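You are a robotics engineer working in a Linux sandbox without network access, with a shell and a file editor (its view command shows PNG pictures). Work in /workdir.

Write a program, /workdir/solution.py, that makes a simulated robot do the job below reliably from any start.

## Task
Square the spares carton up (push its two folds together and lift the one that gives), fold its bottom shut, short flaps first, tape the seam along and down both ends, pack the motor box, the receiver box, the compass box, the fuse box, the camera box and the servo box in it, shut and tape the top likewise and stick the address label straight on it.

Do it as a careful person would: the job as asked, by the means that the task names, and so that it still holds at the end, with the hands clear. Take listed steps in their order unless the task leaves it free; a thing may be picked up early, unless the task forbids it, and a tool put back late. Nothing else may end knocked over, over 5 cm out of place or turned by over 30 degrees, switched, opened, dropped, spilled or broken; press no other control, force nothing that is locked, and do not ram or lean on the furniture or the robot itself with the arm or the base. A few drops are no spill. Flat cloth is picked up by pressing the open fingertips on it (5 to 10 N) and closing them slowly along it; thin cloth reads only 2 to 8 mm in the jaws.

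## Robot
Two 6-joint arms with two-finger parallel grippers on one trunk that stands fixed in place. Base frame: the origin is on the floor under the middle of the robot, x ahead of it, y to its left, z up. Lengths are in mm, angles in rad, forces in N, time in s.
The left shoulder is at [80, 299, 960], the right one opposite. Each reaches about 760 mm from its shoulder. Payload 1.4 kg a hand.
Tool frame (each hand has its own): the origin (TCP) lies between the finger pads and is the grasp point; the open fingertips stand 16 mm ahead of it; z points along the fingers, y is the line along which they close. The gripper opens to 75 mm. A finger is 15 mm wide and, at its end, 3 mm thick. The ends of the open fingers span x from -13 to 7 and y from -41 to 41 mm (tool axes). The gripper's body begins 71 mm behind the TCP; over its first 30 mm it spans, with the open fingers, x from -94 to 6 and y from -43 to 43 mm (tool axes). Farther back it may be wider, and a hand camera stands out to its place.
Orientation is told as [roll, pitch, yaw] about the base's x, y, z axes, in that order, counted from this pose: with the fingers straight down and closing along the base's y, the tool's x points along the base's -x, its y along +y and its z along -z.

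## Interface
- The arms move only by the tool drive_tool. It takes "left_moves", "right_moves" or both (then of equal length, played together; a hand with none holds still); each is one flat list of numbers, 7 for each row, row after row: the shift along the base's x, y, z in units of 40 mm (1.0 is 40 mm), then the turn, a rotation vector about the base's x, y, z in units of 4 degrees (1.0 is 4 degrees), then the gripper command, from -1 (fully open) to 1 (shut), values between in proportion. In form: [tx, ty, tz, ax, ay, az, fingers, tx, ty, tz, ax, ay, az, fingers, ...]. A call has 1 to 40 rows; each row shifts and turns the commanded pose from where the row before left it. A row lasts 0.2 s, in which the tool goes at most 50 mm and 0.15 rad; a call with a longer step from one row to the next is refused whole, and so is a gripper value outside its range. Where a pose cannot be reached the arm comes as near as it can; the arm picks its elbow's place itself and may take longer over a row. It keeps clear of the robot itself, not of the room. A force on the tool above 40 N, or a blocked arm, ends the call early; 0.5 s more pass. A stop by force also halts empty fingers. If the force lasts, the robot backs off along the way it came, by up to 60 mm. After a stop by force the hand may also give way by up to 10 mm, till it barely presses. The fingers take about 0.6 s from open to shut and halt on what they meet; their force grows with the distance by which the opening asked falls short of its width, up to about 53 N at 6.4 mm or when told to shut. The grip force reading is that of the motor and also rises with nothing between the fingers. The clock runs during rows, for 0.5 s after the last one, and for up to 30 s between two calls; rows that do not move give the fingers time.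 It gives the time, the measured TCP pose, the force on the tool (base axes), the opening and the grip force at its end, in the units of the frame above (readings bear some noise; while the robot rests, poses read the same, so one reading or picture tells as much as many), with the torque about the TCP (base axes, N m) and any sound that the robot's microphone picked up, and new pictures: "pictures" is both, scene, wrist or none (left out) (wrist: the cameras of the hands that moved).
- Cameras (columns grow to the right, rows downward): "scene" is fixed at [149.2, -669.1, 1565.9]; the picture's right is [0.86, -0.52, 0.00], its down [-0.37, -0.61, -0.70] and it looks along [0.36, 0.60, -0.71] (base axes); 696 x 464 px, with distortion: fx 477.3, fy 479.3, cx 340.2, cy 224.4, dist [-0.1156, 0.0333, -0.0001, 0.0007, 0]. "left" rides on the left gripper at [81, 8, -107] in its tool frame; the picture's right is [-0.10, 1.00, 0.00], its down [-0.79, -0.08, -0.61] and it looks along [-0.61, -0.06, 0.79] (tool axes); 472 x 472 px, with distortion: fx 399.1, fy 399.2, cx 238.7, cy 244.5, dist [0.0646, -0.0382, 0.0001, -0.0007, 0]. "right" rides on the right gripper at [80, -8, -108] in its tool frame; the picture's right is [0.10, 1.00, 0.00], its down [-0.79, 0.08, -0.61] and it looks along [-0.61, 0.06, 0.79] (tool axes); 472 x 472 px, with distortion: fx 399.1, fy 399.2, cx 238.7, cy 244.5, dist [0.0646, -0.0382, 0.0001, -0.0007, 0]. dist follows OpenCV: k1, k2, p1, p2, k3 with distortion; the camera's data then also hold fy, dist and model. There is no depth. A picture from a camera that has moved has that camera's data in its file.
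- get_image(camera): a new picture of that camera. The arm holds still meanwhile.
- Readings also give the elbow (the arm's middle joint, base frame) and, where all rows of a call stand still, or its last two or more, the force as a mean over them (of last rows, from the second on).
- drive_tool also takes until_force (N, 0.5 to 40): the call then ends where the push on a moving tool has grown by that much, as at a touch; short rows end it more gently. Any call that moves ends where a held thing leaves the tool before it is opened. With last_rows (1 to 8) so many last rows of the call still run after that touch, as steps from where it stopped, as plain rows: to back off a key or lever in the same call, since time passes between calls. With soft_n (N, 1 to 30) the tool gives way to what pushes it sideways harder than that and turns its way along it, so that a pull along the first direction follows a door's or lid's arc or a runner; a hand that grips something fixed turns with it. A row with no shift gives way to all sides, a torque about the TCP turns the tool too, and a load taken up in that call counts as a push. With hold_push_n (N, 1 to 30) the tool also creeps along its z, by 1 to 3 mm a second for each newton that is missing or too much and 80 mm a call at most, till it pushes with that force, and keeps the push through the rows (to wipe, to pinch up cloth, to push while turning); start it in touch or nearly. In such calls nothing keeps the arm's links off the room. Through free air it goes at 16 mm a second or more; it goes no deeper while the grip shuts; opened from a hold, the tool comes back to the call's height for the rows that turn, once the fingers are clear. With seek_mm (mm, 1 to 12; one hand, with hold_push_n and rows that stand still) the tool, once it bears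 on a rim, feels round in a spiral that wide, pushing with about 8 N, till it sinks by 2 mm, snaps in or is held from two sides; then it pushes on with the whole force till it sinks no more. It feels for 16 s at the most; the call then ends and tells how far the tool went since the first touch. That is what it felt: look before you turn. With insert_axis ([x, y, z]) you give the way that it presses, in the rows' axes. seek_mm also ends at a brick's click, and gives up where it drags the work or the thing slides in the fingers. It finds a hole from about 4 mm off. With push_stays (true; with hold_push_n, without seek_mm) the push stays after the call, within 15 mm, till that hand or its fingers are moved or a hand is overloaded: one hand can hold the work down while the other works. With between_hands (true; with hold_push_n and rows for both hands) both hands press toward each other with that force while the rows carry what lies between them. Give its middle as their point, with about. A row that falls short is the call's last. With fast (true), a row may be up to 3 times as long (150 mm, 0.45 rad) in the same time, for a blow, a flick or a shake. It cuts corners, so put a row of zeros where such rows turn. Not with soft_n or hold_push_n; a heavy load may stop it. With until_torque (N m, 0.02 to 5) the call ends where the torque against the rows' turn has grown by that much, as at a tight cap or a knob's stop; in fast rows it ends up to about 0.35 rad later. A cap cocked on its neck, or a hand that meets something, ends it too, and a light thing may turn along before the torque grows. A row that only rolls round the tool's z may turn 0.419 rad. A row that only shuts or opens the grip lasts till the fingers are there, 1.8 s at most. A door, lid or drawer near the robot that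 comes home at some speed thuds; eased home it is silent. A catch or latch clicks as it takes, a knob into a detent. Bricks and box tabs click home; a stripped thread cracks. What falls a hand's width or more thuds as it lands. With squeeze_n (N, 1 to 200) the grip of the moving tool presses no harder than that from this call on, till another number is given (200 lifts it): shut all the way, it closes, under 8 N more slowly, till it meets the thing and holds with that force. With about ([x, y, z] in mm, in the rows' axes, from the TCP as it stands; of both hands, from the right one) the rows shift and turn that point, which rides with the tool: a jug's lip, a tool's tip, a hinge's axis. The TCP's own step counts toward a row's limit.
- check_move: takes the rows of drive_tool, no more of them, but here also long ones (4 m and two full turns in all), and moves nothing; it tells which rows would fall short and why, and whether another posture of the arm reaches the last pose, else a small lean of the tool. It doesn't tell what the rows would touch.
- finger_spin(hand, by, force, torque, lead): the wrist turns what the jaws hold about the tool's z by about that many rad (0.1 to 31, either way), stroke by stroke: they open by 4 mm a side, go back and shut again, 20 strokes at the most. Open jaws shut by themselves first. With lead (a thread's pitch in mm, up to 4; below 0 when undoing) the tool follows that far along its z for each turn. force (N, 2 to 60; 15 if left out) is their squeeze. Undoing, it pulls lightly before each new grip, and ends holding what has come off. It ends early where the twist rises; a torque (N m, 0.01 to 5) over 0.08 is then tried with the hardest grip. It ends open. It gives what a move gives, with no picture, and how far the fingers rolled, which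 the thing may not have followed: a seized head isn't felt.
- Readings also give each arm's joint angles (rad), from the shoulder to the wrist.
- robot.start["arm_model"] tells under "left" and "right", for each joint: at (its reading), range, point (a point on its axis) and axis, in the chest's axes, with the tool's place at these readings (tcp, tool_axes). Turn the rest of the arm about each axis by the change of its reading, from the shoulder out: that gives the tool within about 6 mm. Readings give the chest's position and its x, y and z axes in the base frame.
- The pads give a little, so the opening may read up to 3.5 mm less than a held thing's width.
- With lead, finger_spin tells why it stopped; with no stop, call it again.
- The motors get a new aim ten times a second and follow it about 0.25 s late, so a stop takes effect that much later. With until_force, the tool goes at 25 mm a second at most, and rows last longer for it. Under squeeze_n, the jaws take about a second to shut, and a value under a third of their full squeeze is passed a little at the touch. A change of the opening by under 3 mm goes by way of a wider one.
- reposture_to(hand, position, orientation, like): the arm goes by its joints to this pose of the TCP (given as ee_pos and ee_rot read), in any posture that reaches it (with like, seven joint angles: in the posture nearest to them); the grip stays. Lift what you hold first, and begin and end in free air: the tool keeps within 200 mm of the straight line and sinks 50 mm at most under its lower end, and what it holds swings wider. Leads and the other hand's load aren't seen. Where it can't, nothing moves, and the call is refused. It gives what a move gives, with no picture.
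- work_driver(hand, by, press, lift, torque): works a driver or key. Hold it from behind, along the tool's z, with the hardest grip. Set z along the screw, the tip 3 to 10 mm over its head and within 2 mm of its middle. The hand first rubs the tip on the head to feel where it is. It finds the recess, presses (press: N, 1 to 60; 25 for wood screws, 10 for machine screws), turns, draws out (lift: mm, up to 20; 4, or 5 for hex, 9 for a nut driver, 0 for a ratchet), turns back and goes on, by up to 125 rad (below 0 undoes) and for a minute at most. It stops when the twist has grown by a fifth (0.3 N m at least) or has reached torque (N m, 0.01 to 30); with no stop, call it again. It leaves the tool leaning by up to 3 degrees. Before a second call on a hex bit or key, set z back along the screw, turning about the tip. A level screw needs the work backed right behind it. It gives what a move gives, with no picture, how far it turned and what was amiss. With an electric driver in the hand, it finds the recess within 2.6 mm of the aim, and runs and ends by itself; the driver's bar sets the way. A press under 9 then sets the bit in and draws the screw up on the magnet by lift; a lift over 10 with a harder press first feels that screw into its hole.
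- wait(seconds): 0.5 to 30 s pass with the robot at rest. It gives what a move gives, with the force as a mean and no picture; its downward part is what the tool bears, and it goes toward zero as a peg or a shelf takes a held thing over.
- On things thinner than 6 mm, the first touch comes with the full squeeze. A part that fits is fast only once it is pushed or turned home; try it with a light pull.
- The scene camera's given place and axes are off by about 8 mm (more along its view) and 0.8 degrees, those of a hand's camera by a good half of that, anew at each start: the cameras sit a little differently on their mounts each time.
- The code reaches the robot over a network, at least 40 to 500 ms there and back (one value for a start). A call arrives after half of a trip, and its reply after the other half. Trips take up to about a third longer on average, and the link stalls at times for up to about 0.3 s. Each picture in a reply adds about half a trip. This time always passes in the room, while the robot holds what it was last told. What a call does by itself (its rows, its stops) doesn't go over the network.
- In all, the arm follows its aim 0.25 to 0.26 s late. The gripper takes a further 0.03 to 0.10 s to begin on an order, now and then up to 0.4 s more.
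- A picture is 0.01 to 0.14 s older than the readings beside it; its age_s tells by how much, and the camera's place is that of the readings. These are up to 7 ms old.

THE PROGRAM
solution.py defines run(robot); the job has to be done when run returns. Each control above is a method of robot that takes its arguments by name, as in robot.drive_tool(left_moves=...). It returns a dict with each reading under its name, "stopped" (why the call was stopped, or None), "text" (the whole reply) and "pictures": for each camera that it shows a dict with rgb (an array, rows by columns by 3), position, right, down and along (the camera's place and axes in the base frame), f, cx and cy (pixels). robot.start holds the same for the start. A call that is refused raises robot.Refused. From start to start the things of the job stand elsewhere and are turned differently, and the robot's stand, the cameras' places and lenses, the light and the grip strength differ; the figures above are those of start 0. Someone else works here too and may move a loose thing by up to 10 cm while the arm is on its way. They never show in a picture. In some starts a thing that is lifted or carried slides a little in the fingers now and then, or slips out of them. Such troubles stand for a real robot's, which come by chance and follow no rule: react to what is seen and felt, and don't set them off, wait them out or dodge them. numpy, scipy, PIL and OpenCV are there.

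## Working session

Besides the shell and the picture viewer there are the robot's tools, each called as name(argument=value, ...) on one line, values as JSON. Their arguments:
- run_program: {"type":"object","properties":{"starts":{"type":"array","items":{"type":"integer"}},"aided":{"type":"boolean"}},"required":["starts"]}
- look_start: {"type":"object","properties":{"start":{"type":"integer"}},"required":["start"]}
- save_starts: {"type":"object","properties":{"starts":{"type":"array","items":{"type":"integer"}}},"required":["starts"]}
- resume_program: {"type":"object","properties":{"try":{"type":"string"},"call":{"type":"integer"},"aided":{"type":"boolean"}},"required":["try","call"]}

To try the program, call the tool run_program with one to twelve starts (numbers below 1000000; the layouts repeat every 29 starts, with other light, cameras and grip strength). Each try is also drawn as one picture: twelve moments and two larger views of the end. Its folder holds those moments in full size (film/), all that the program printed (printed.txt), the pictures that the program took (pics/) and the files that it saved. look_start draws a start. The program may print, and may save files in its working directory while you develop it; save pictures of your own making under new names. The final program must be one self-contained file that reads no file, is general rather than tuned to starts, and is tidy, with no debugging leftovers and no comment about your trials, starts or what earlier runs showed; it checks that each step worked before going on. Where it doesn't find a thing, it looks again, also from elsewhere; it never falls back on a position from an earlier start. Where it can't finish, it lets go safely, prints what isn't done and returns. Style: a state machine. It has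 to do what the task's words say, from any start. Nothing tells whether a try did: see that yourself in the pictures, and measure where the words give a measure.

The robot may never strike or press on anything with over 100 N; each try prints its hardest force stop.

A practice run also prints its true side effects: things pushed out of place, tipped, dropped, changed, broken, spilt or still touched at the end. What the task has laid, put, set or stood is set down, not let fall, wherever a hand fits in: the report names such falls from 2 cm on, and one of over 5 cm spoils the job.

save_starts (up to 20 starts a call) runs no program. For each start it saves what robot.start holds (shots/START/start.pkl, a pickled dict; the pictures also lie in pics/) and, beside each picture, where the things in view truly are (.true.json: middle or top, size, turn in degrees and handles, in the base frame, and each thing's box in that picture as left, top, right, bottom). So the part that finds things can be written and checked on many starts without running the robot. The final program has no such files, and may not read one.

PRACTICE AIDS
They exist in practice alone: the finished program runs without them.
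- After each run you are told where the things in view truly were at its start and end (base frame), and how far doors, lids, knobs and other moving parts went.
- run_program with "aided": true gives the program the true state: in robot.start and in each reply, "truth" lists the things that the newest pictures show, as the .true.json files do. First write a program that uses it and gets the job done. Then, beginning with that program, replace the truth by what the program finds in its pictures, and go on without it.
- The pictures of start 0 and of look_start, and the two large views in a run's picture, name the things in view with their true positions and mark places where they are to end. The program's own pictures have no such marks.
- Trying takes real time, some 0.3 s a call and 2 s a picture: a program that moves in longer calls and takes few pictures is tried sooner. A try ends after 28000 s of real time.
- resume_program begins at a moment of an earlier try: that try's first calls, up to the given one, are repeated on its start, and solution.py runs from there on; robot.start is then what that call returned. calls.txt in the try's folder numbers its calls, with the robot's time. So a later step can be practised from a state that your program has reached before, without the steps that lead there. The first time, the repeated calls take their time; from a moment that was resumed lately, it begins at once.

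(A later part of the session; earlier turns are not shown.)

```bash
cd /workdir && cat src/c_sight.py; sed -n 335,345p src/e_job.py
```

```text
from b_things import *  # build: skip


# ---------------------------------------------------------------- seeing

MOUNTS = {'left': (vec(79.8, 8.1, -107.9), turn([-0.4971, -0.5479, 1.6013])),
          'right': (vec(79.8, -8.1, -107.9), turn([-0.5337, -0.4848, 1.4151]))}
SAG = np.r_[np.zeros(8), -1.6, 0, rad(-0.78)]
CHAIN_DOUBT = np.r_[rad([0.6, 0.4, 0.4, 2.7, 2, 2.5]), 8, 3, 1, rad([0.25, 0.35])]
MOUNT_DOUBT = vec(3, 3, 5.5, 0.006, 0.006, 0.006)
DOUBTS = {'scene': vec(10, 10, 15, 0.016, 0.016, 0.016), **dict.fromkeys(SIDE, np.r_[MOUNT_DOUBT, CHAIN_DOUBT])}
PLAY = {'scene': vec(1, 1, 2, 0.001, 0.001, 0.001), **dict.fromkeys(SIDE, vec(1, 1, 1, 0.004, 0.004, 0.004))}
HUES = {'red': (2, 15, 0.55), 'orange': (22, 13, 0.65), 'tape': (39, 24, 0.6), 'card': (34, 20, 0.33), 'yellow': (49, 15, 0.65),
        'green': (132, 46, 0.36), 'blue': (215, 24, 0.52), 'purple': (278, 38, 0.42)}
SEEN_TIP = vec(3.5, 2.8, 16.8)


def true_chain(side, errors):
    return Chain(side, SAG + errors[..., 6:])


def sample(image, pixels):
    return map_coordinates(image, [pixels[..., 1], pixels[..., 0]], order=1, mode='nearest')


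class View:
    """One picture, freed of distortion and colour cast, with the camera's pose as the robot reads it."""

    def __init__(self, camera, picture, arms, casts):
        self.camera = camera
        self.focal, self.centre = vec(picture['f'], picture.get('fy', picture['f'])), vec(picture['cx'], picture['cy'])
        lens = np.array([[self.focal[0], 0, self.centre[0]], [0, self.focal[1], self.centre[1]], [0, 0, 1]])
        self.size = picture['rgb'].shape[1::-1]
        maps = cv2.initUndistortRectifyMap(lens, vec(*picture.get('dist', [0] * 5)), None, lens, self.size, cv2.CV_32FC1)
        rgb = cv2.remap(np.float32(picture['rgb']), *maps, cv2.INTER_LINEAR, borderMode=cv2.BORDER_REPLICATE)
        rgb = cv2.GaussianBlur(rgb, (0, 0), 0.7) + 1
        grey = rgb[(rgb.min(-1) > 0.82 * rgb.max(-1)) & (abs(rgb.max(-1) - 160) < 85)]
        grey = grey if len(grey) > 3000 else np.full((1, 3), 150.0)
        casts.append(np.median(grey / grey.mean(1, keepdims=True), 0))
        self.rgb = np.float32(rgb / np.median(casts[:12], 0) / np.median(grey))
        self.hue, self.saturation, self.value = cv2.split(cv2.cvtColor(self.rgb, cv2.COLOR_RGB2HSV))
        self.given = vec(*picture['position']), turn(turn_of(np.column_stack([picture[k] for k in ('right', 'down', 'along')])))
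        self.arms = {side: (arm.joints, arm.width) for side, arm in arms.items()}
        if camera in SIDE:
            axes = self.given[1] @ MOUNTS[camera][1].T
            self.joints = Chain(camera).posture(self.given[0] - axes @ MOUNTS[camera][0], axes)[0]
        self.place, self.axes = self.given
        self.open = np.ones(self.value.shape, np.float32)
        self.tints = {}

    def eye(self, errors):
        """The camera's true pose, given the errors of its mount and, for a hand's camera, of the joints."""
        place, axes = self.given
        if self.camera in SIDE:
            place, axes = true_chain(self.camera, errors).tool(self.joints)
            place, axes = place + axes @ MOUNTS[self.camera][0], axes @ MOUNTS[self.camera][1]
        return place + axes @ errors[:3], axes @ turn(errors[3:6])

    def settle(self, errors):
        """Takes the camera's true pose and marks where the robot's own arms are in the way."""
        self.place, self.axes = self.eye(errors[self.camera])
        self.open[:] = 0
        self.open[7:-7, 7:-7] = 1
        for side, (joints, width) in self.arms.items():
            if side == self.camera:
                place, axes = true_chain(side, errors[side]).tool(self.joints)
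                finger = np.array([(x, width / 2 + y, z) for z, xs, ys in [(18, (-12, 6), (-2, 5)), (-42, (-50, 8), (-2, 27)),
                                                                           (-71, (-94, 8), (-3, 28))] for x in xs for y in ys])
                for solid in (finger, finger * vec(1, -1, 1), block((-42, 0, -80), (104, 130, 26)).corners()):
                    cv2.fillConvexPoly(self.open, cv2.convexHull(np.int32(self.pixels(place + solid @ axes.T))), 0)
                continue
            middles, radii = true_chain(side, errors[side]).balls(joints, width)
            for pixel, depth, radius in zip(self.pixels(middles[0]), self.depths(middles[0]), radii):
                if depth > radius:
                    cv2.circle(self.open, np.int32(pixel), int((radius + 14) * self.focal[0] / depth), 0, -1)

    def depths(self, points):
        return (points - self.place) @ self.axes[:, 2]

    def pixels(self, points):
        local = (points - self.place) @ self.axes
        return local[..., :2] / np.maximum(local[..., 2:], 10) * self.focal + self.centre

    def tint(self, name):
        """How much each pixel has a colour, from 0 to 1."""
        if name not in self.tints:
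            if name in HUES:
                hue, width, full = HUES[name]
                share = np.clip(1.25 * self.saturation / full - 0.25, 0, 1) * np.clip((width - abs(wrap(self.hue - hue))) / 6, 0, 1)
            elif name in SHEET_PROBES:
                share = np.clip(0.5 + (0.82 - self.rgb[..., 2] / self.rgb[..., 0]) * (4 if name == 'ink' else -4), 0, 1)
            else:
                share = (0.85 - self.value) / 0.4 if name == 'dark' else (self.value - 0.6) / 0.9
                share = np.clip(share, 0, 1) * np.clip(((0.45 if name == 'dark' else 0.3) - self.saturation) / 0.2, 0, 1)
            self.tints[name] = np.float32(share)
        return self.tints[name]

    def evidence(self, name):
        """1 where a colour shows, a little under 0 where it does not and 0 where nothing can be seen."""
        return cv2.GaussianBlur(np.clip(2.4 * self.tint(name) - 0.8, -0.2, 1) * self.open, (0, 0), 1.5)

    def outline(self, blocks):
        """Points that should show on the outlines of the blocks: two corners and a share for each, its normal and its block."""
        corners = [b.corners() for b in blocks]
        firsts, stacked = np.cumsum([0] + [len(c) for c in corners]), np.concatenate(corners)
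        pixels, ahead = self.pixels(stacked), self.depths(stacked) > 10
        covered, rows = {}, [np.zeros((0, 4))]
        for index, b in enumerate(blocks):
            own = slice(firsts[index], firsts[index + 1])
            if b.tint and ahead[own].any():
                hull = firsts[index] + cv2.convexHull(np.float32(pixels[own]), returnPoints=False)[:, 0]
                cover = covered.setdefault(b.tint, np.zeros_like(self.open))
                cv2.fillConvexPoly(cover, np.int32(pixels[hull] * 8), 1, shift=3)
                following = np.roll(hull, -1)
                lengths = norm(pixels[following] - pixels[hull], axis=1) * (ahead[hull] & ahead[following])
                marks = np.r_[0, np.cumsum(np.minimum(lengths, 400))]
                edge, share = np.divmod(np.interp(np.arange(2, marks[-1], 7), marks, range(len(marks))), 1)
                edge = edge.astype(int)
                keep = (np.minimum(share, 1 - share) * lengths[edge] > 2) | bool(b.radii)
                rows.append(np.c_[hull[edge], following[edge], share, np.full(len(edge), index)][keep])
        rows = np.concatenate(rows)
        a, b, owner = rows[:, [0, 1, 3]].astype(int).T
        points = stacked[a] + rows[:, 2:3] * (stacked[b] - stacked[a])
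        normals = (pixels[b] - pixels[a])[:, ::-1] * (1, -1)
        normals /= norm(normals, axis=1, keepdims=True) + 1e-9
        spots = self.pixels(points)
        shows = (sample(self.open, spots + 3 * normals) > 0.9) & (sample(self.open, spots - 3 * normals) > 0.9)
        for index, other in enumerate(blocks):
            own, others = shows & (owner == index), shows & (owner != index)
            shows[others] = ~other.hides(self.place, points[others])
            for step in (2.5, 6) if own.any() else ():
                shows[own] &= sample(covered[other.tint], spots[own] + step * normals[own]) < 0.3
        return a[shows], b[shows], rows[shows, 2:3], points[shows], normals[shows], owner[shows]

    def edges(self, tint, spots, normals, reach):
        """How far along its normal from each spot the colour ends (nan where it does not)."""
        steps = np.arange(-reach - 3, reach + 4)
        line = spots[:, None] + steps[:, None] * normals[:, None]
        share = sample(self.tint(tint), line)
        drop = (share[:, :-6] + share[:, 1:-5] + share[:, 2:-4] - share[:, 4:-2] - share[:, 5:-1] - share[:, 6:]) / 3
        drop *= sample(self.open, line[:, 6:])
        best = (drop * (1 - 0.4 * abs(steps[3:-3]) / reach)).argmax(1)
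        fine = steps[best + 3, None] + np.arange(-2, 2.1, 0.5)
        colours = np.stack([sample(self.rgb[..., k], spots[:, None] + fine[..., None] * normals[:, None]) for k in range(3)], -1)
        slope = (np.diff(colours, axis=1) ** 2).sum(-1) + 1e-9
        return np.where(drop[np.arange(len(best)), best] > 0.3, (slope * (fine[:, 1:] - 0.25)).sum(1) / slope.sum(1), np.nan)


@dataclass
class Finding:
    """A thing as the pictures show it, the number of outline points that should show and the share of them that does."""
    thing: Thing
    count: int
    support: float
    doubt: np.ndarray

    def __lt__(self, other):
        return self.support < other.support


class Sight:
    """Fits the things' shapes to pictures, and with them the errors of the cameras' mounts and of the joints."""

    def __init__(self):
        self.errors = {camera: np.zeros(len(doubt)) for camera, doubt in DOUBTS.items()}
        self.tips = {}
        self.random = np.random.default_rng(0)

    def find_tips(self, side, views):
        """The open fingertips are the highest points of what stays dark in all pictures of a hand."""
        light = np.uint8(230 * np.mean([np.minimum(view.value + view.saturation, 1.1) for view in views], 0))
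        tips = []
        for left in (85, 295):
            _, dark = cv2.threshold(light[155:275, left:left + 100], 0, 1, cv2.THRESH_BINARY_INV | cv2.THRESH_OTSU)
            _, labels, sizes, _ = cv2.connectedComponentsWithStats(cv2.morphologyEx(dark, cv2.MORPH_OPEN, None))
            rows, columns = np.nonzero(labels == 1 + sizes[1:, cv2.CC_STAT_AREA].argmax())
            tips.append((left + columns[rows < rows.min() + 4].mean(), 155 + rows.min()))
        self.tips[side] = (tips - views[0].centre) / views[0].focal
        self.errors[side][:3] = least_squares(lambda shift: self.tip_misses(side, np.r_[shift, 0, 0, 0]), np.zeros(3)).x

    def tip_misses(self, side, errors):
        place, axes = MOUNTS[side]
        local = (((SEEN_TIP + 37.5 * Y) * [(1, -1, 1), (1, 1, 1)] - place) @ axes - errors[:3]) @ turn(errors[3:6])
        return 400 * (local[:, :2] / local[:, 2:] - self.tips[side]).ravel()

    def probes(self, thing):
        """Points within the coloured parts of a thing, by colour."""
        if thing.name == 'sheet':
            return {tint: thing.place + points @ thing.axes.T for tint, points in SHEET_PROBES.items()}
        points = {}
        for b in thing.blocks:
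            if b.tint:
                corners = b.corners()[::7 if b.radii else 1]
                points.setdefault(b.tint, []).extend([*(b.middle + share * (corners - b.middle) for share in (0.92, 0.55))])
        return {tint: self.random.permutation(np.concatenate(found))[:90] for tint, found in points.items()}

    def best_of(self, score, tried, jitter, rounds=7):
        """Improves on the best of the tried guesses by ever smaller random changes."""
        for k in range(rounds):
            best = tried[np.argsort(-score(tried))[:60 // (k + 1)]]
            tried = np.r_[best, best[self.random.integers(len(best), size=500)] + self.random.normal(size=(500, len(jitter))) * jitter * 0.65 ** k]
        return tried[score(tried).argmax()]

    def seek(self, thing, views, span, degrees, shun=()):
        """The thing, slid by up to span (x, y) and turned by up to so many degrees to where its colours show best."""
        probes = {tint: points - thing.middle for tint, points in self.probes(thing).items()}
        maps = [(view, tint, view.evidence(tint)) for view in views for tint in probes]
        limits = vec(*span, degrees)

        def score(guesses):
            places = thing.middle + guesses * (1, 1, 0)
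            points = {tint: places[:, None] + p @ about(2, rad(guesses[:, 2])).swapaxes(1, 2) for tint, p in probes.items()}
            total = sum(cv2.remap(seen, np.float32(view.pixels(points[tint])), None, cv2.INTER_LINEAR).mean(1) for view, tint, seen in maps)
            return total - 99 * sum(b.distance(places) < 25 for b in shun) - 99 * (abs(guesses) > 1.3 * limits).any(1)

        count = int(np.clip(np.prod(span) / 20, 600, 6000))
        best = self.best_of(score, self.random.uniform(-1, 1, (count, 3)) * limits, np.minimum(limits / 3, (20, 20, 25)))
        return thing.slid(thing.middle + best, best[2])

    def showing(self, thing, view):
        """How well a thing's colours show at its place in a picture, up to 1."""
        return np.mean([sample(view.evidence(tint), view.pixels(points)).mean() for tint, points in self.probes(thing).items()])

    def align(self, side, views, things):
        """A first guess at an arm's joint errors: those with which known things fall on their colours in its pictures."""
        maps = [(view, view.evidence(tint), points) for thing in things for tint, points in self.probes(thing).items() for view in views]
        mount = MOUNTS[side][0] + MOUNTS[side][1] @ self.errors[side][:3]

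        def score(guesses):
            total = -0.03 * ((guesses / CHAIN_DOUBT) ** 2).sum(1)
            poses = {view: Chain(side, SAG + guesses).tool(view.joints) for view in views}
            for view, seen, points in maps:
                places, axes = poses[view]
                local = (points - (places + axes @ mount)[:, None]) @ (axes @ MOUNTS[side][1])
                pixels = local[..., :2] / np.maximum(local[..., 2:], 10) * view.focal + view.centre
                total += cv2.remap(seen, np.float32(pixels), None, cv2.INTER_LINEAR).sum(1) / 30
            return total

        self.errors[side][6:] = self.best_of(score, self.random.normal(size=(2000, 11)) * CHAIN_DOUBT, CHAIN_DOUBT / 2)

    def fit(self, views, wanted, others=(), reaches=(12, 8, 5, 3, 3), calibrate=False):
        """Fits outlines to edges. `wanted` pairs each thing with the doubt in each of its ways to vary."""
        sizes = [len(doubt) for _, doubt in wanted] + [6] * len(views) + [len(d) for d in DOUBTS.values()]
        slots = dict(zip([*range(len(wanted)), *views, *DOUBTS], np.split(np.arange(sum(sizes)), np.cumsum(sizes))))
        state = np.zeros(sum(sizes))
        for camera, doubt in DOUBTS.items():
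            state[slots[camera]] = self.errors[camera] / doubt

        def varied(k, step=0.0):
            return wanted[k][0].varied((state[slots[k]] + step) * wanted[k][1])

        def corners(thing):
            return np.concatenate([b.corners() for b in thing.blocks])

        for reach in reaches:
            things = [varied(k) for k in range(len(wanted))]
            blocks = [b for thing in things for b in thing.blocks]
            owners = np.repeat(range(len(things)), [len(thing.blocks) for thing in things])
            slopes = [np.array([(corners(varied(k, step)) - base) / 0.01 if doubt else 0 * base
                                for step, doubt in zip(0.01 * np.eye(sizes[k]), wanted[k][1])])
                      for k, base in enumerate(map(corners, things))]
            firsts = np.cumsum([0] + [slope.shape[1] for slope in slopes])
            rows, misses, whose = [], [], []
            for view in views:
                errors = self.errors[view.camera].copy()
                errors[:6] += state[slots[view]] * PLAY[view.camera]
                view.settle({**self.errors, view.camera: errors})
                outline = view.outline(blocks + [replace(b, tint='') for thing in others for b in thing.blocks])
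                a, b, share, points, normals, owner = outline
                spots, miss = view.pixels(points), np.zeros(len(points))
                for index in set(owner):
                    miss[owner == index] = view.edges(blocks[index].tint, spots[owner == index], normals[owner == index], reach)
                pull = np.c_[normals * view.focal, -(normals * (spots - view.centre)).sum(1)] @ view.axes.T / view.depths(points)[:, None]
                row = np.zeros((len(points), len(state)))
                for k, slope in enumerate(slopes):
                    own = owners[owner] == k
                    moved = slope[:, a[own] - firsts[k]] * (1 - share[own]) + slope[:, b[own] - firsts[k]] * share[own]
                    row[np.ix_(own, slots[k])] = (moved * pull[own]).sum(-1).T
                slope = np.zeros((len(points), len(errors)))
                for k, step in enumerate(1e-4 * np.eye(len(errors) if calibrate else 6, len(errors))):
                    place, axes = view.eye(errors + step)
                    slope[:, k] = -(pull * (place - view.place + np.cross(turn_of(axes @ view.axes.T), points - view.place))).sum(1) / 1e-4
                row[:, slots[view]] = slope[:, :6] * PLAY[view.camera]
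                row[:, slots[view.camera]] = slope * DOUBTS[view.camera] * calibrate
                rows.append(row), misses.append(miss), whose.append(owners[owner])
            for side in SIDE if calibrate else ():
                miss, row = self.tip_misses(side, self.errors[side]), np.zeros((4, len(state)))
                row[:, slots[side]] = np.array([self.tip_misses(side, self.errors[side] + step) - miss for step in np.diag(DOUBTS[side])]).T
                rows.append(row), misses.append(-miss), whose.append(np.full(4, -1))
            rows, misses, whose = map(np.concatenate, (rows, misses, whose))
            row, miss, edge, step = rows[~np.isnan(misses)], misses[~np.isnan(misses)], whose[~np.isnan(misses)] >= 0, 0 * state
            for scale in np.geomspace(reach, max(reach / 5, 0.8), 5):
                weights = np.where(edge, 1 / (1 + ((miss - row @ step) / scale) ** 2) / max(scale, 2) ** 2, 1)
                normal = row.T @ (row * weights[:, None]) + np.eye(len(state))
                step = np.linalg.solve(normal, row.T @ (weights * miss) - state)
            state += step
            for camera in DOUBTS if calibrate else ():
                self.errors[camera] = state[slots[camera]] * DOUBTS[camera]
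        good, doubts = abs(misses - rows @ step) < 2, np.sqrt(np.diag(np.linalg.inv(normal)))
        return [Finding(varied(k), (whose == k).sum(), good[whose == k].sum() / max((whose == k).sum(), 1), doubts[slots[k]] * doubt)
                for k, (_, doubt) in enumerate(wanted)]


def slit_contrast(carton, views):
    """How dark the slits between the flaps are where they should show on the flat carton."""
    points = np.array([[carton.at(-30 + across, end * along, 6) for across in range(-4, 5)] for end in (1, -1) for along in range(62, 122, 6)])
    contrasts = [0.0]
    for view in views:
        value = sample(view.value, view.pixels(points))
        contrasts.extend((1 - value.min(1) / value.max(1))[sample(view.open, view.pixels(points)).min(1) > 0.9])
    return np.median(contrasts)
                return carton
            halfway = goal.slid((carton.place + goal.place) / 2, (carton.seam - seam) / 2)
            self.carry([(pose, least_roll(pose) if pose.lying else np.interp(pose.seam, (60, 105), (30, 90)))
                        for pose in (carton, halfway.lifted(12), goal.lifted(2))], [goal, carton])
        raise Trouble('the carton does not go to its place')

    # ------------------------------------------------------------ folding

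    def spread_flaps(self):
        """Bends the short flaps outward, so that the hand has room in the carton."""
        carton = self.shift(PACK_PLACE, SEAM, 24)
```

```bash
cd /workdir && cat dev/dj.py dev/wrap.py dev/ll dev/sm dev/ld.py dev/sh.py dev/ed.py; cat dev/sim.py
```

```text
"""development wrapper round the job: logging, truth, snapshots, offline fake"""
import os; os.environ.setdefault('OMP_NUM_THREADS','1')
import sys,glob,pickle,time,builtins,traceback,types
sys.path[:0]=['/workdir/src','/workdir/dev']
from e_job import *
from see import truths
np.set_printoptions(precision=2, suppress=True, linewidth=200)
I=lambda v:'['+' '.join(f'{x+0:.0f}' for x in np.round(v)+0)+']'
PARTS=[('upper',4),('fore',9),('wrist',11),('tip',21),('finger',33),('fbase',41),('body',47),('motor',50),('rod',54),('cam',55),('load',999)]
FINE={}
def key(r): return np.r_[r['clock'],r['left_ee_pos'],r['right_ee_pos']]
def show(t): return f"{t.name}{I(t.middle)}"+(f" D{t.seam:.0f} sh{t.shear:.0f} fl{I(t.flaps)}" if t.name=='carton' else f" y{bearing(t.axes[:,0]):.0f}")
class Spy:
    def __init__(s,robot,job): s.r=robot; s.job=job; s.start=robot.start; s.Refused=robot.Refused
    def __getattr__(s,k):
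        def call(**a):
            r=getattr(s.r,k)(**a); s.job.n+=1; s.job.keep(r); return r
        return call
class Dev(Job):
    cheat=True; stop=None
    def __init__(s,robot):
        super().__init__(robot); s.robot=Spy(robot,s); s.n=0; s.truth={}; s.shift_=(np.zeros(3),np.eye(3)); s.clock=0; s.state='survey'; s.keep(robot.start)
        for v in s.surveyed: v.n=0
    def say(s,*a):
        with open('log.txt','a') as f: builtins.print(*a,file=f)
    def dump(s,x):
        with open('log.pkl','ab') as f: pickle.dump(x,f)
    def keep(s,r):
        for t in r.get('truth') or []: s.truth[t['name']]=dict(t,n=s.n)
        s.clock=r.get('clock',s.clock)
        s.dump(dict({k:v for k,v in r.items() if k!='pictures'},n=s.n,joints={h:a.joints for h,a in s.arms.items()},widths={h:a.width for h,a in s.arms.items()},pictures={c:{k:v for k,v in P.items() if k!='rgb'} for c,P in (r.get('pictures') or {}).items()}))
        for c,P in (r.get('pictures') or {}).items(): cv2.imwrite(f'p{s.n:03d}_{c}.png',np.ascontiguousarray(P['rgb'][:,:,::-1]))
    def true(s,name,since):
        T=[t for t in s.truth.values() if t['n']>=since and {'feeder':'label'}.get(name,name) in t['name']]
        t=truths(T).get(name) if T else None
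        if t is None: return
        p,R=s.shift_; t=replace(t,name=name,place=R@t.place+p,axes=R@t.axes)
        if name=='carton' and abs(t.axes[2,1])>.7:
            if t.axes[2,1]<0: t=replace(t,axes=t.axes*[1,-1,-1],shear=180-t.shear,flaps=t.flaps[[6,5,4,7,2,1,0,3]])
            if t.axes[:,0]@heading(100)>0: t=replace(t,axes=t.axes*[-1,1,-1],flaps=t.flaps[[2,3,0,1,6,7,4,5]])
        return t
    def miss(s,a,t):
        if t is None: return '?'
        per=360/len(a.likes()); o=f"d{I(a.middle-t.middle)}{wrap(bearing(a.axes[:,0])-bearing(t.axes[:,0]),per):+.0f}"
        if a.name=='carton': o+=f" true sh{t.shear:.0f} fl{I(t.flaps)}".replace('nan','.')+(f' TILT{np.degrees(np.arccos(abs(t.axes[2]).max())):.0f}' if abs(t.axes[2]).max()<.998 else '')
        return o
    def angles(s):
        o=[]
        for k,t in s.truth.items():
            if t['n']==s.n and 'now' in t:
                if 'wall' in k: o.append(f"th={180-t['now'] if 'back' in k else t['now']:.0f}")
                elif abs(t['now'])>3 and abs(t['now']-90)>3: o.append(''.join(w[0] for w in k.split()[2:4])+f"={t['now']:.0f}")
        return ' '.join(sorted(set(o)))
    def view(s,c):
        v=super().view(c); v.n=s.n; return v
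    def travel(s,**g):
        s.quiet=True
        try: super().travel(**g)
        finally: s.quiet=False
    quiet=False; mute=('park_gun','clear_boxes','centre_carton','stow_gun','return_gun')
    fine={}; pics=()
    def play(s,rows,**o):
        k=FINE.get(s.state)
        if not k or s.quiet or s.n<FINE.get('after',0) or FINE.get('side','left' if 'left' in rows[0] else 'right') not in rows[0]: return super().play(rows,**o)
        for i in range(0,len(rows),k):
            super().play(rows[i:i+k],**o); [s.view(c) for c in FINE.get('pics',())]
    def send(s,**a):
        r=super().send(**a); out=f"#{s.n}"
        for h,arm in s.arms.items():
            if h+'_moves' in a: out+=f" {h[0].upper()}{I(arm.reached())} e{I(arm.reached()-arm.aim.spot)} F{I(arm.force+arm.load.weight*Z)} w{arm.width:.0f}"
        ex=' '.join(l for l in r['text'].split('\n') if not l.startswith(('clock','left_','right_','chest','left joints','right joints','stops so far'))).replace('out of reach, approached as far as the arm can','')[:220]
        if ex.strip() or not (s.quiet or s.state in s.mute): s.say('  '+out,s.angles(),'!! '+ex if ex.strip() else '')
        return r
    def take_stock(s):
        super().take_stock(); s.surveyed=[]
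        P=[(t.middle,s.true(k,0).middle) for k,t in s.things.items() if k!='sheet' and s.true(k,0)]; A,B=np.array(P).transpose(1,0,2); a,b=[(Q-Q.mean(0))[:,:2]@[1,1j] for Q in (A,B)]
        R=about(2,np.angle((a*b.conj()).sum())); s.shift_=((A.mean(0)-R@B.mean(0))*[1,1,0],R)
        s.say(' stock',I(s.shift_[0]),show(s.things['sheet']),*[k[:3]+s.miss(t,s.true(k,0))[:16] for k,t in s.things.items() if k!='sheet'])
    def locate(s,views,guesses,*a):
        s.dump(dict(locate=[v.n for v in views],guesses=guesses,things=dict(s.things),errors=s.sight.errors,true=s.true(guesses[0].name,views[0].n),state=s.state))
        LAST.clear(); f=super().locate(views,guesses,*a); t=s.true(guesses[0].name,views[0].n)
        s.say(f' see{[v.n for v in views]}',show(f)+' '+s.miss(f,t) if f else 'NONE '+(show(t) if t else ''),f'sup{s.best.support:.2f}/{s.best.count}')
        if s.cheat and t and t.name=='carton' and (f is None or norm(f.place-t.place)>8 or abs(wrap(f.seam-t.seam))>4) and abs(t.axes[2]).max()>.99:
            s.say(' !! CHEAT'); g=guesses[0]; f=s.things['carton']=replace(t,axes=g.slid(t.place,t.seam-g.seam).axes,flaps=np.where(np.isnan(t.flaps),g.flaps,t.flaps))
        return f
    def regard_hold(s,side,*v):
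        LAST.clear(); name,g0=s.held[side].lay.name,s.held[side].grip; g=super().regard_hold(side,*v); T=[t for t in s.truth.values() if t['n']>=s.n-len(v)-1 and name in t['name']]; p,R=s.shift_
        s.say(f' hold#{s.n}',name,I(g.place-g0.place),I(np.degrees(turn_of(g.axes@g0.axes.T))),'d'+I(g.thing(name,s.arms[side].now()).middle-R@T[0]['centre']-p) if T else '?',f'sup{s.best.support:.2f}/{s.best.count}'); return g
    def enter(s,state):
        if s.stop and s.stop(s,state): return None
        s.state=state
        if state!='survey' and not s.__dict__.pop('resumed',0):
            r=s.robot.wait(seconds=.5); pickle.dump({k:v for k,v in vars(s).items() if k not in('robot','stop','cheat')},open(f'state{s.n}.pkl','wb')); np.save(f'state{s.n}.npy',key(r))
        s.say(f'== {state} #{s.n} t={s.clock:.0f}')
        return super().enter(state)
    limit=2
    def recover(s,state):
        s.say('!! TROUBLE',sys.exc_info()[1]); [s.view(c) for c in DOUBTS]
        if sum(s.failures.values())>=s.limit: return None
        return super().recover(state)
    @property
    def best(s): return max(LAST,key=lambda f:(f.thing is s.things.get(f.thing.name),f.support))
LAST=[]; _fit=Sight.fit
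def fit(s,*a,**k):
    r=_fit(s,*a,**k); LAST.append(r[0]); return r
Sight.fit=fit
def go(robot,stop=None,cheat=True,cls=Dev,state=None):
    j=cls(robot); j.stop=stop; j.cheat=cheat
    if robot.start['clock']>1:
        f=min(sorted(glob.glob('/workdir/runs/*/state*.npy'))[::-1],key=lambda f:norm(np.load(f)-key(robot.start))); vars(j).update(pickle.load(open(f[:-3]+'pkl','rb'))); j.resumed=1; j.heard=[]; j.say('resumed',f,norm(np.load(f)-key(robot.start)).round(1))
    state=state or j.state
    try:
        j.run(state)
    except Trouble as e: j.say('!! TROUBLE',e); [j.view(c) for c in DOUBTS]
    except Exception: j.say('!! '+traceback.format_exc()); [j.view(c) for c in DOUBTS]
    j.say(f'== end #{j.n} t={j.clock:.0f}')
import sys; sys.path.insert(0,'/workdir/dev')
from dj import *
Dev.limit=3
def run(robot): go(robot,cheat=False)
#!/bin/bash
# ll RUN from to [width]
d=$(ls -d /workdir/runs/${1}* | head -1); echo "--- $(basename $d)"
awk -v a=$2 -v b=$3 '{ if (match($0,/#[0-9]+|see\[[0-9]+/)) {s=substr($0,RSTART,RLENGTH); gsub(/[^0-9]/,"",s); n=s+0} if(n>=a&&n<=b) print}' $d/log.txt | sed -E 's/ w0//g; s/  */ /g; s/see\[([0-9]+)[^]]*\]/see\1/; s/ th=(8[5-9]|9[0-5]) / /' | cut -c1-${4:-150}
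#!/bin/bash
# summary of runs
for d in $(ls -d /workdir/runs/${1}*); do echo -n "--- $(basename $d): "; grep -E "^==|TROUBLE|NONE|thud|Error|crack" $d/log.txt | sed -E 's/^== //; s/ t=.*//; s/^  (#[0-9]+).*heard:/\1 heard/; s/ \(the readings.*//; s/; the commanded.*//; s/a move ended early: //' | cut -c1-110 | awk '{if($1==p&&NF==2)printf "%s",$2; else printf " %s",$0; p=$1} END{print ""}'; done
import sys; sys.path.insert(0,'/workdir/dev')
from dj import *
CASTS={}
def load(run):
    d=sorted(glob.glob(f'/workdir/runs/{run}*'))[0]; f=open(d+'/log.pkl','rb'); L=[]
    while True:
        try: L.append(pickle.load(f))
        except EOFError: return d,{r['n']:r for r in L if 'n' in r},[r for r in L if 'locate' in r]
def state(run,n): return pickle.load(open(sorted(glob.glob(f'/workdir/runs/{run}*'))[0]+f'/state{n}.pkl','rb'))
def view(d,R,n,errors):
    r=R[n]; c,P=list(r['pictures'].items())[0]
    v=View(c,dict(P,rgb=cv2.imread(f'{d}/p{n:03d}_{c}.png')[:,:,::-1]),{h:types.SimpleNamespace(joints=r['joints'][h],width=r['widths'][h]) for h in SIDE},CASTS.setdefault((d,c),[])); v.settle(errors); v.n=n; return v
import sys,cv2,glob,numpy as np
R=glob.glob(f'/workdir/runs/{sys.argv[1]}*')[0]; H=int(sys.argv[2]); cols=int(sys.argv[3]); ims=[]
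for a in sys.argv[4:]:
    c={'s':'scene','S':'scene','l':'left','r':'right'}[a[-1]]; im=cv2.imread(f'{R}/p{int(a[:-1]):03d}_{c}.png')
    if im is None: print('missing',a); continue
    if a[-1]=='s': im=im[90:350,190:450]
    im=cv2.resize(im,(int(im.shape[1]*H/im.shape[0]),H),interpolation=cv2.INTER_AREA if H<im.shape[0] else cv2.INTER_CUBIC)
    cv2.putText(im,a,(4,16),0,.55,(0,0,255),2); ims.append(im)
rows=[np.hstack(ims[i:i+cols]) for i in range(0,len(ims),cols)]; W=max(r.shape[1] for r in rows)
cv2.imwrite('/workdir/v/a.png',np.vstack([np.pad(r,((0,0),(0,W-r.shape[1]),(0,0))) for r in rows]))
import glob
def R(x,y,count=1):
    hits=[f for f in glob.glob('/workdir/src/*.py')+['/workdir/dev/dj.py'] if __import__('os').path.exists(f) and x in open(f).read()]
    assert len(hits)==1,(hits,x); s=open(hits[0]).read(); assert count is None or s.count(x)==count,(s.count(x),x); open(hits[0],'w').write(s.replace(x,y))
def D(name,new):
    """replace a whole def (method or function) by name"""
    import re
    hits=[(f,m) for f in glob.glob('/workdir/src/*.py') for m in re.finditer(r'^( *)def '+name+r'\(',open(f).read(),re.M)]
    assert len(hits)==1,(name,hits); f,m=hits[0]; s=open(f).read(); n=len(m.group(1))
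    e=re.compile(r'\n+(?= {0,%d}\S)|\n*\Z'%n).search(s,m.end()); new=new.strip('\n')
    open(f,'w').write(s[:m.start()]+new+(s[e.start():] if new else s[e.end():]))
"""kinematic dry run over layouts: python3 dev/sim.py 0 1 2 | all"""
import sys; sys.path.insert(0,'/workdir/dev')
from dj import *
from multiprocessing import Pool
LAY=pickle.load(open('/workdir/dev/layouts.pkl','rb'))
for s_,p in {6:(402,-271),16:(452,-371)}.items(): g=LAY[1]['gun']; LAY[s_]['gun']=g.slid(p,0)
LAY[24]["feeder"]=LAY[24]["feeder"].slid((590,-420),0)
import e_job; e_job.print=lambda *a:0
class Fake:
    class Refused(Exception): pass
    def __init__(s,n): s.start=dict(pickle.load(open(f'/workdir/shots/{n}/start.pkl','rb')),pictures={})
class Sim(Job):
    def __init__(s,n): super().__init__(Fake(n)); s.lay=LAY[n]; s.t=0; s.out=[]; s.state=''; s.pics=0; s.trav=False
    def view(s,c): s.pics+=1
    def take_stock(s):
        s.things=dict(s.lay)
        for h,a in s.arms.items(): a.chain=true_chain(h,s.random.normal(size=17)*DOUBTS[h]); a.aim=a.aim_of(a.wanted,75)
        s.sight.fit=lambda v,w,*a,**k:[Finding(w[0][0],99,1,np.zeros(6))]
    def locate(s,v,g,*a): s.things[g[0].name]=g[0]; return g[0]
    def send(s,**a):
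        s.t+=.9+.2*max(len(v) for k,v in a.items() if 'moves' in k)/7; s.heard+=['rip' if 'roll' in [f.name for f in traceback.extract_stack()] else 'snap']*(s.state=='tape_seam')
        for h,arm in s.arms.items(): arm.joints=arm.posture(arm.aim); arm.width=max(arm.aim.opening,s.wide.get(h,0))
        return dict(stopped=None,text='')
    wide={}
    def best_grip(s,side,*a): r=super().best_grip(side,*a); s.wide={**s.wide,side:r[2].width}; return r
    def travel(s,**g):
        s.trav=True; t=time.time()
        try: super().travel(**g)
        except Trouble as e: s.out+=[f'    goal {h} {I(a.spot)} q{I(np.degrees(s.arms[h].posture(a)))} m{s.arms[h].margin(a):.2f} {s.worst(h,[a])} {s.worst(h,[s.arms[h].aim])}' for h,a in g.items() if a is not s.arms[h].aim][:1]; raise
        finally: s.trav=False
        if time.time()-t>5: s.out.append(f'  slow plan {s.state} {time.time()-t:.0f}s')
    def worst(s,h,A,*but):
        g=s.gaps(h,np.array([s.arms[h].posture(a) for a in A]),A[0].opening,s.obstacles(*but),False)[0]; g[:,11:21]+=12; g[:,21:33]+=6; i,j=np.unravel_index(g.argmin(),g.shape); return round(g[i,j]),[n for n,k in PARTS if j<k][0],int(i)
    def play(s,rows,**o):
        for h in rows[0]:
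            m=[s.arms[h].margin(r[h]) for r in rows]; i=int(np.argmin(m)); ln=[f.lineno for f in traceback.extract_stack() if 'e_job' in f.filename][-1]
            if m[i]<0: s.out.append(f'  {s.state}:{ln} {h} limit {m[i]:.2f} row {i}/{len(rows)} {I(rows[i][h].spot)} q{I(np.degrees(s.arms[h].motors(rows[i][h])[0]))}')
            if not s.trav and len(rows[0])==1:
                w=s.worst(h,[r[h] for r in rows],*([] if s.state in('pack','tape_seam','stick_label','peel_label') else ['carton']),*(['gun',*BOXES] if rows[0][h].opening==0 and len(rows)==4 else []))
                if w[0]<-14*(s.state=='fold_short_flaps'): s.out.append(f'  {s.state}:{ln} {h} gap {w}/{len(rows)}')
        if not s.trav:
            g=s.between(rows)
            if g[0]<10: s.out.append(f'  {s.state}:{ln} arms {g}/{len(rows)}')
        super().play(rows,**o)
    def between(s,rows):
        (A,ra),(B,rb)=[a.nominal.balls(np.array([a.motors(r.get(h,a.aim))[0] for r in rows]),rows[0].get(h,a.aim).opening) for h,a in s.arms.items()]
        g=norm(A[:,:,None]-B[:,None],axis=-1)-ra[:,None]-rb; k,i,j=np.unravel_index(g.argmin(),g.shape); nm=lambda j:[n for n,k in PARTS if j-1<k][0]
        return round(g.min()),nm(i),nm(j),int(k)
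    def enter(s,state):
        s.state=state; s.visits[state,s.end]+=1
        if s.visits[state,s.end]>25: raise Trouble('loop')
        return getattr(s,state)()
    def recover(s,state): s.out.append(f'  !! {state}: {sys.exc_info()[1]}')
def one(n):
    j=Sim(n%29); j.random=np.random.default_rng(n); t=time.time()
    try: j.run()
    except Trouble as e: j.out.append(f'  !! {j.state}: {e}')
    return '\n'.join([f"{n}: t={j.t:.0f} cpu={time.time()-t:.0f} pics={j.pics} clear={j.visits['clear_boxes','bottom']-1} pack={j.visits['pack','top']} skew={j.label_skew}",*j.out])
if __name__=='__main__':
    with Pool(2) as p:
        for r in p.imap(one,range(29) if sys.argv[1]=='all' else map(int,sys.argv[1:])): builtins.print(r,flush=True)
```

```bash
cd /workdir && dev/ll 051_start3 160 208 220; dev/ll 051_start6 160 198 220
```

```text
--- 051_start3
 see160 carton[448 -26 871] D127 sh90 fl[0 1 -2 -1 91 92 92 92] d[-1 -1 0]-1 true sh92 fl[. . . 0 91 103 91 103] sup0.95/175
 see164 gun[259 -449 769] y56 d[-2 -3 0]+0 sup0.85/165
 #165 R[378 -359 768] e[-1 0 -1] F[0 0 1] w75 lb=103 rb=103 
 #166 R[379 -359 766] e[0 0 -3] F[-1 -2 1] w22 lb=103 rb=103 
 #167 R[382 -361 922] e[5 0 3] F[0 1 0] w22 lb=103 rb=103 
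 hold#169 gun [2 0 -10] [0 -6 0] d[-1 -2 4] sup0.84/129
== tape_seam #170 t=323
 hold#174 gun [-4 -1 7] [0 7 0] d[0 0 2] sup0.89/131
 #175 R[530 -134 878] e[-1 2 0] F[2 1 1] w22 lb=103 rb=103 
 #176 R[531 -137 878] e[0 0 -1] F[1 0 1] w22 lb=103 rb=103 
 #177 R[522 -127 877] e[-2 0 -1] F[4 -5 1] w22 lb=103 rb=103 !! heard: rip
 #178 R[523 -126 913] e[-1 1 0] F[1 -4 -1] w22 lb=103 rb=103 !! heard: rip
 #179 R[508 -109 934] e[-1 -1 -2] F[0 0 8] w22 lb=103 rb=103 !! heard: rip
 #180 R[497 -90 934] e[6 -6 -2] F[2 0 7] w22 lb=103 rb=103 !! heard: rip
 #181 R[481 -67 935] e[6 -5 -1] F[2 0 8] w22 lb=103 rb=103 !! heard: rip
 #182 L[450 85 920] e[1 5 -4] F[0 -1 15] lb=103 
 #183 R[449 -28 935] e[4 -6 0] F[0 0 6] w22 lb=103 !! heard: rip
 #184 R[417 13 936] e[2 -4 0] F[-1 -1 6] w22 lb=103 !! heard: rip, rip
 #185 R[388 50 935] e[1 -6 -1] F[0 -1 5] w22 lb=103 !! heard: rip, rip
 #186 R[380 63 938] e[7 -12 26] F[0 0 1] w22 lb=103 !! right hand : row 9 (row 9: the arm would meet the other arm; short by 9.0 mm and 0.035 rad)
!! TROUBLE a move ended early: out of reach
 #190 L[439 164 999] e[2 2 3] F[-2 0 -1] lb=103 
 #191 L[437 162 1001] e[0 0 5] F[1 1 0] lb=103 
 #192 L[437 162 998] e[0 1 2] F[1 -1 0] lb=103 
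 #193 R[329 140 1157] e[1 3 39] F[1 0 -1] w22 lb=103 
 #194 R[327 134 1123] e[-1 -2 5] F[1 2 2] w22 lb=103 
 #195 R[326 135 1119] e[-1 -2 0] F[1 -2 0] w22 lb=103 
 #196 R[378 -360 916] e[0 1 -3] F[0 0 1] w22 lb=103 !! heard: snap
 hold#198 gun [1 -1 -4] [0 -2 0] d[-1 0 5] sup0.82/131
 #199 R[378 -361 775] e[-1 -2 8] F[-2 0 11] w22 lb=103 
 #200 R[378 -361 774] e[-1 -2 7] F[0 -1 10] w22 lb=103 
 #201 R[382 -362 774] e[3 -3 7] F[0 -1 5] w75 lb=103 
 #202 R[378 -364 834] e[1 -2 2] F[1 -1 -1] w75 lb=103 
== fold_long_flaps #205 t=392
 see207 carton[445 -28 872] D128 sh92 fl[0 1 1 0 88 92 87 92] d[0 1 0]+0 true sh92 fl[. . . 0 91 103 91 103] sup0.94/230
--- 051_start6
 hold#161 gun [3 0 -14] [0 -10 0] d[-1 -2 6] sup0.83/139
== tape_seam #162 t=318
 hold#166 gun [-6 -2 11] [0 8 0] d[0 -1 3] sup0.83/151
 #167 R[518 -137 878] e[-1 -1 0] F[2 0 1] w22 lb=104 rb=104 
 #168 R[508 -125 879] e[-4 2 1] F[6 -4 1] w22 lb=104 rb=104 !! heard: rip
 #169 R[508 -126 912] e[-4 1 -1] F[2 -3 -1] w22 lb=104 rb=104 !! heard: rip
 #170 R[499 -108 935] e[0 0 0] F[-1 0 6] w22 lb=104 rb=104 !! heard: rip
 #171 R[488 -90 936] e[8 -7 1] F[0 -1 6] w22 lb=104 rb=104 !! heard: rip
 #172 R[474 -65 937] e[10 -5 1] F[1 0 6] w22 lb=104 rb=104 !! heard: rip
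 #173 L[441 86 920] e[-1 4 -4] F[0 1 18] lb=104 
 #174 R[441 -23 937] e[5 -3 1] F[1 1 7] w22 lb=104 !! heard: rip, rip
 #175 R[410 15 936] e[2 -5 1] F[0 -1 6] w22 lb=104 !! heard: rip, rip
 #176 R[382 52 936] e[3 -8 1] F[0 -2 6] w22 lb=104 !! heard: rip
 #177 R[378 66 941] e[12 -12 29] F[-1 1 1] w22 lb=104 !! right hand : row 7 (row 7: the arm would meet the other arm; short by 7.0 mm and 0.035 rad)
!! TROUBLE a move ended early: out of reach
 #181 L[430 163 980] e[1 1 3] F[-1 0 1] lb=104 
 #182 L[430 163 979] e[1 0 2] F[-1 0 0] lb=104 
 #183 L[430 163 977] e[0 0 1] F[0 0 0] lb=104 
 #184 R[334 135 1158] e[2 1 33] F[1 -1 0] w22 lb=104 
 #185 R[332 130 1133] e[-1 -4 8] F[0 0 1] w22 lb=104 
 #186 R[330 133 1127] e[-2 -1 2] F[0 0 1] w22 lb=104 
 #187 R[411 -354 914] e[-1 4 -5] F[1 -1 1] w22 lb=104 !! heard: snap
 hold#189 gun [3 1 -8] [0 -8 0] d[-2 -1 6] sup0.77/159
 #190 R[413 -355 781] e[0 1 14] F[-2 0 13] w22 lb=104 
 #191 R[412 -354 780] e[-1 2 13] F[0 0 12] w22 lb=104 
 #192 R[424 -365 782] e[11 -9 15] F[1 -2 8] w75 lb=104 
 #193 R[410 -360 829] e[0 1 -2] F[0 1 0] w75 lb=104 
== fold_long_flaps #196 t=386
 see198 carton[438 -24 871] D126 sh92 fl[0 1 1 -2 89 92 90 92] d[0 0 0]-0 true sh92 fl[. . . 0 91 104 91 104] sup0.91/291
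```

```bash
cd /workdir && dev/ll 051_start2 218 280 200; dev/ll 051_start9 166 192 200; dev/ll 051_start9 246 262 200
```

```text
--- 051_start2
 #218 R[556 -353 767] e[-2 -1 -2] F[2 0 0] w75 fb=84 ft=6 lb=96 rb=98 
 #219 R[556 -352 765] e[-2 0 -4] F[0 0 1] w22 fb=84 ft=6 lb=96 rb=98 
 #220 R[559 -356 922] e[3 -2 3] F[2 -1 0] w22 fb=84 ft=7 lb=96 rb=98 
 hold#222 gun [0 1 -16] [0 -8 0] d[0 -3 6] sup0.83/124
== tape_seam #223 t=415
 hold#227 gun [-2 0 10] [0 7 0] d[0 0 4] sup0.84/151
 #228 R[524 -138 877] e[-1 1 -1] F[2 0 1] w22 fb=84 ft=7 lb=96 rb=98 
 #229 R[526 -138 877] e[1 0 -1] F[1 0 1] w22 fb=84 ft=7 lb=96 rb=98 
 #230 R[515 -128 879] e[-2 2 1] F[4 -5 1] w22 fb=84 ft=7 lb=96 rb=98 !! heard: rip
 #231 R[515 -128 912] e[-2 2 -1] F[3 -3 -1] w22 fb=84 ft=7 lb=96 rb=98 !! heard: rip
 #232 R[510 -134 899] e[9 -22 -36] F[1 -2 0] w22 fb=84 ft=7 lb=96 rb=99 
 #233 R[509 -136 900] e[7 -24 -35] F[4 -2 1] w22 fb=84 ft=7 lb=96 rb=99 
!! TROUBLE the tape does not stick
 #237 L[433 -1 974] e[4 1 5] F[-1 -1 -1] w38 bb=53 fb=50 lb=96 rb=97 
 #238 L[430 -3 975] e[1 -1 6] F[1 -1 0] w38 bb=53 fb=50 lb=96 rb=97 
 #239 L[429 0 969] e[0 1 1] F[-2 1 0] w38 bb=53 fb=50 lb=96 rb=97 
 #240 R[577 -189 1082] e[1 0 3] F[1 0 0] w22 bb=53 fb=50 lb=96 rb=97 
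 #241 R[575 -190 1078] e[-1 0 -1] F[2 0 0] w22 bb=53 fb=50 lb=96 rb=97 
 #242 R[575 -190 1077] e[-1 -1 -2] F[0 -1 0] w22 bb=53 fb=50 lb=96 rb=97 
 #243 R[559 -357 921] e[3 -3 3] F[0 0 0] w22 bb=53 fb=50 lb=96 rb=97 !! heard: snap
 hold#245 gun [2 0 -8] [0 -7 0] d[-1 -3 6] sup0.83/128
 #246 R[556 -350 781] e[-2 2 14] F[-3 1 11] w22 bb=53 fb=50 lb=96 rb=97 
 #247 R[556 -350 780] e[-2 1 13] F[-4 2 9] w22 bb=53 fb=50 lb=96 rb=97 
 #248 R[549 -343 782] e[-9 9 15] F[1 0 0] w58 bb=53 fb=50 lb=96 rb=97 !! stopped in row 1 (right hand): the force on the tool passed its limit at 40 N (the readings are from after the stop); the comma
== fold_long_flaps #251 t=466
 see253 carton[428 55 871] D114 sh91 fl[1 0 1 0 50 92 49 92] d[0 -2 0]-0 true sh92 fl[. 0 1 . 50 97 49 95] sup0.92/276
 #259 L[371 177 870] e[-1 -3 -1] F[1 0 0] w64 R[482 -68 870] e[-1 -1 -1] F[-1 -1 0] bb=50 fb=49 lb=95 rb=97 
 #260 L[371 178 870] e[-1 -1 -1] F[0 -1 0] w64 R[482 -66 870] e[-1 1 -1] F[-1 0 -1] bb=50 fb=49 lb=95 rb=97 
 #261 L[383 160 874] e[3 -1 2] F[-4 7 0] w64 R[473 -45 871] e[-2 3 0] F[4 -7 0] bb=50 fb=49 lb=95 rb=97 
 #262 L[376 112 887] e[4 -2 4] F[-3 6 -1] w64 R[495 -78 881] e[1 3 -2] F[2 -5 0] bb=50 fb=49 lb=95 rb=97 
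 #263 L[369 64 875] e[4 -1 2] F[-5 5 1] w64 R[513 -107 873] e[0 4 1] F[2 -4 -1] bb=50 fb=49 lb=95 rb=97 
 #264 L[356 81 875] e[5 0 2] F[1 -1 -1] w64 R[529 -127 873] e[2 1 1] F[1 0 0] bb=50 fb=49 lb=95 rb=97 
 see266 carton[445 -20 871] D133 sh92 fl[1 -1 0 -2 50 92 48 92] d[0 2 0]-0 true sh92 fl[0 0 1 0 50 97 49 95] sup0.88/226
 #272 L[467 22 972] e[-1 0 -3] F[1 0 1] R[422 -65 976] e[1 -2 0] F[0 0 0] bb=50 fb=49 lb=95 rb=97 
 #273 L[465 22 972] e[-2 0 -3] F[0 1 0] R[421 -65 976] e[0 -2 -1] F[0 0 0] bb=50 fb=49 lb=95 rb=97 
 #274 L[435 13 920] e[-14 8 -4] F[-2 2 8] R[434 -45 921] e[-7 -1 -3] F[-1 -1 7] lb=95 rb=97 
 #275 L[437 15 921] e[-12 10 -3] F[-3 3 7] w41 bt=4 lb=95 rb=97 
 #276 L[418 1 916] e[-10 11 -8] F[-1 0 19] w41 bt=4 lb=95 rb=97 
 #277 R[403 -77 965] e[-2 2 2] F[1 1 0] bt=4 lb=95 rb=97 
== fetch_gun #278 t=522
 see280 carton[438 -21 871] D135 sh91 fl[1 0 -2 -2 91 92 90 92] d[-1 -2 -1]-0 true sh92 fl[4 0 -2 0 90 97 90 95] sup0.93/161
!! Traceback (most recent call last):
 File "/workdir/dev/dj.py", line 113, in go
 j.run(state)
 ~~~~~^^^^^^^
 File "/workdir/src/e_job.py", line 77, in run
 state = self.enter(state)
 File "/workdir/dev/dj.py", line 95, in enter
 return super().enter(state)
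 ~~~~~~~~~~~~~^^^^^^^
 File "/workdir/src/e_job.py", line 86, in enter
 return getattr(self, state)()
 ~~~~~~~~~~~~~~~~~~~~^^
 File "/workdir/src/e_job.py", line 429, in fetch_gun
 self.pick('right', 'gun', [(TAPING_GRIP, 0)])
 ~~~~~~~~~^^^^^^^^^^^^^^^^^^^^^^^^^^^^^^^^^^^^
 File "/workdir/src/d_bench.py", line 193, in pick
 slack, thing, grip = self.best_grip(side, self.things[name], grips)
 ~~~~~~~~~~~^^^^^^
KeyError: 'gun'

--- 051_start9
 #166 R[520 -351 765] e[0 1 -4] F[0 -1 0] w22 lb=95 rb=95 
 #167 R[522 -354 921] e[3 1 2] F[-1 0 -1] w22 lb=95 rb=95 
 hold#169 gun [3 1 -16] [0 -10 0] d[-1 -2 7] sup0.85/124
== tape_seam #170 t=319
 hold#174 gun [-1 0 4] [0 1 0] d[1 -1 7] sup0.85/155
 #175 R[540 -112 876] e[-3 1 -1] F[2 0 1] w22 lb=95 rb=95 
 #176 R[543 -111 877] e[-1 1 -1] F[1 -1 1] w22 lb=95 rb=95 
 #177 R[543 -113 877] e[0 0 0] F[0 0 0] w22 lb=95 rb=95 
 #178 R[532 -103 880] e[-3 1 3] F[3 -3 0] w22 lb=95 rb=95 
 #179 R[532 -103 880] e[-3 1 3] F[3 -3 -1] w22 lb=95 rb=95 
!! TROUBLE the tape does not stick
 #183 L[419 -5 974] e[3 1 5] F[0 0 0] w42 bb=55 fb=53 lb=95 rb=95 
 #184 L[419 -6 974] e[2 -1 5] F[1 0 1] w42 bb=54 fb=53 lb=95 rb=95 
 #185 L[420 -7 974] e[3 -1 5] F[2 -1 2] w42 bb=54 fb=53 lb=95 rb=95 
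 #186 R[590 -139 1050] e[2 -1 3] F[1 0 0] w22 bb=54 fb=53 lb=95 rb=95 
 #187 R[588 -140 1047] e[0 -1 0] F[1 0 0] w22 bb=54 fb=53 lb=95 rb=95 
== fold_long_flaps #189 t=365
!! TROUBLE no free way for the right arm
--- 051_start9
 hold#247 gun [0 1 -12] [0 -8 0] d[0 -2 7] sup0.90/126
== tape_seam #248 t=478
 hold#252 gun [0 2 4] [0 0 0] d[1 0 7] sup0.91/161
 #253 R[536 -117 879] e[-1 2 1] F[1 0 1] w22 lb=95 rb=95 
 #254 R[537 -119 878] e[1 -1 0] F[-1 1 1] w22 lb=95 rb=95 
 #255 R[525 -109 878] e[-4 1 1] F[5 -4 2] w22 lb=95 rb=95 
 #256 R[524 -109 881] e[-4 1 3] F[3 -4 0] w22 lb=95 rb=95 
!! TROUBLE the tape does not stick
 #260 L[416 3 973] e[0 1 4] F[-1 0 0] w42 bb=55 fb=54 lb=95 rb=95 
 #261 L[416 2 975] e[1 0 5] F[0 1 -1] w42 bb=54 fb=53 lb=95 rb=95 
 #262 L[418 0 974] e[2 -2 5] F[0 0 1] w42 bb=54 fb=53 lb=95 rb=95 
```

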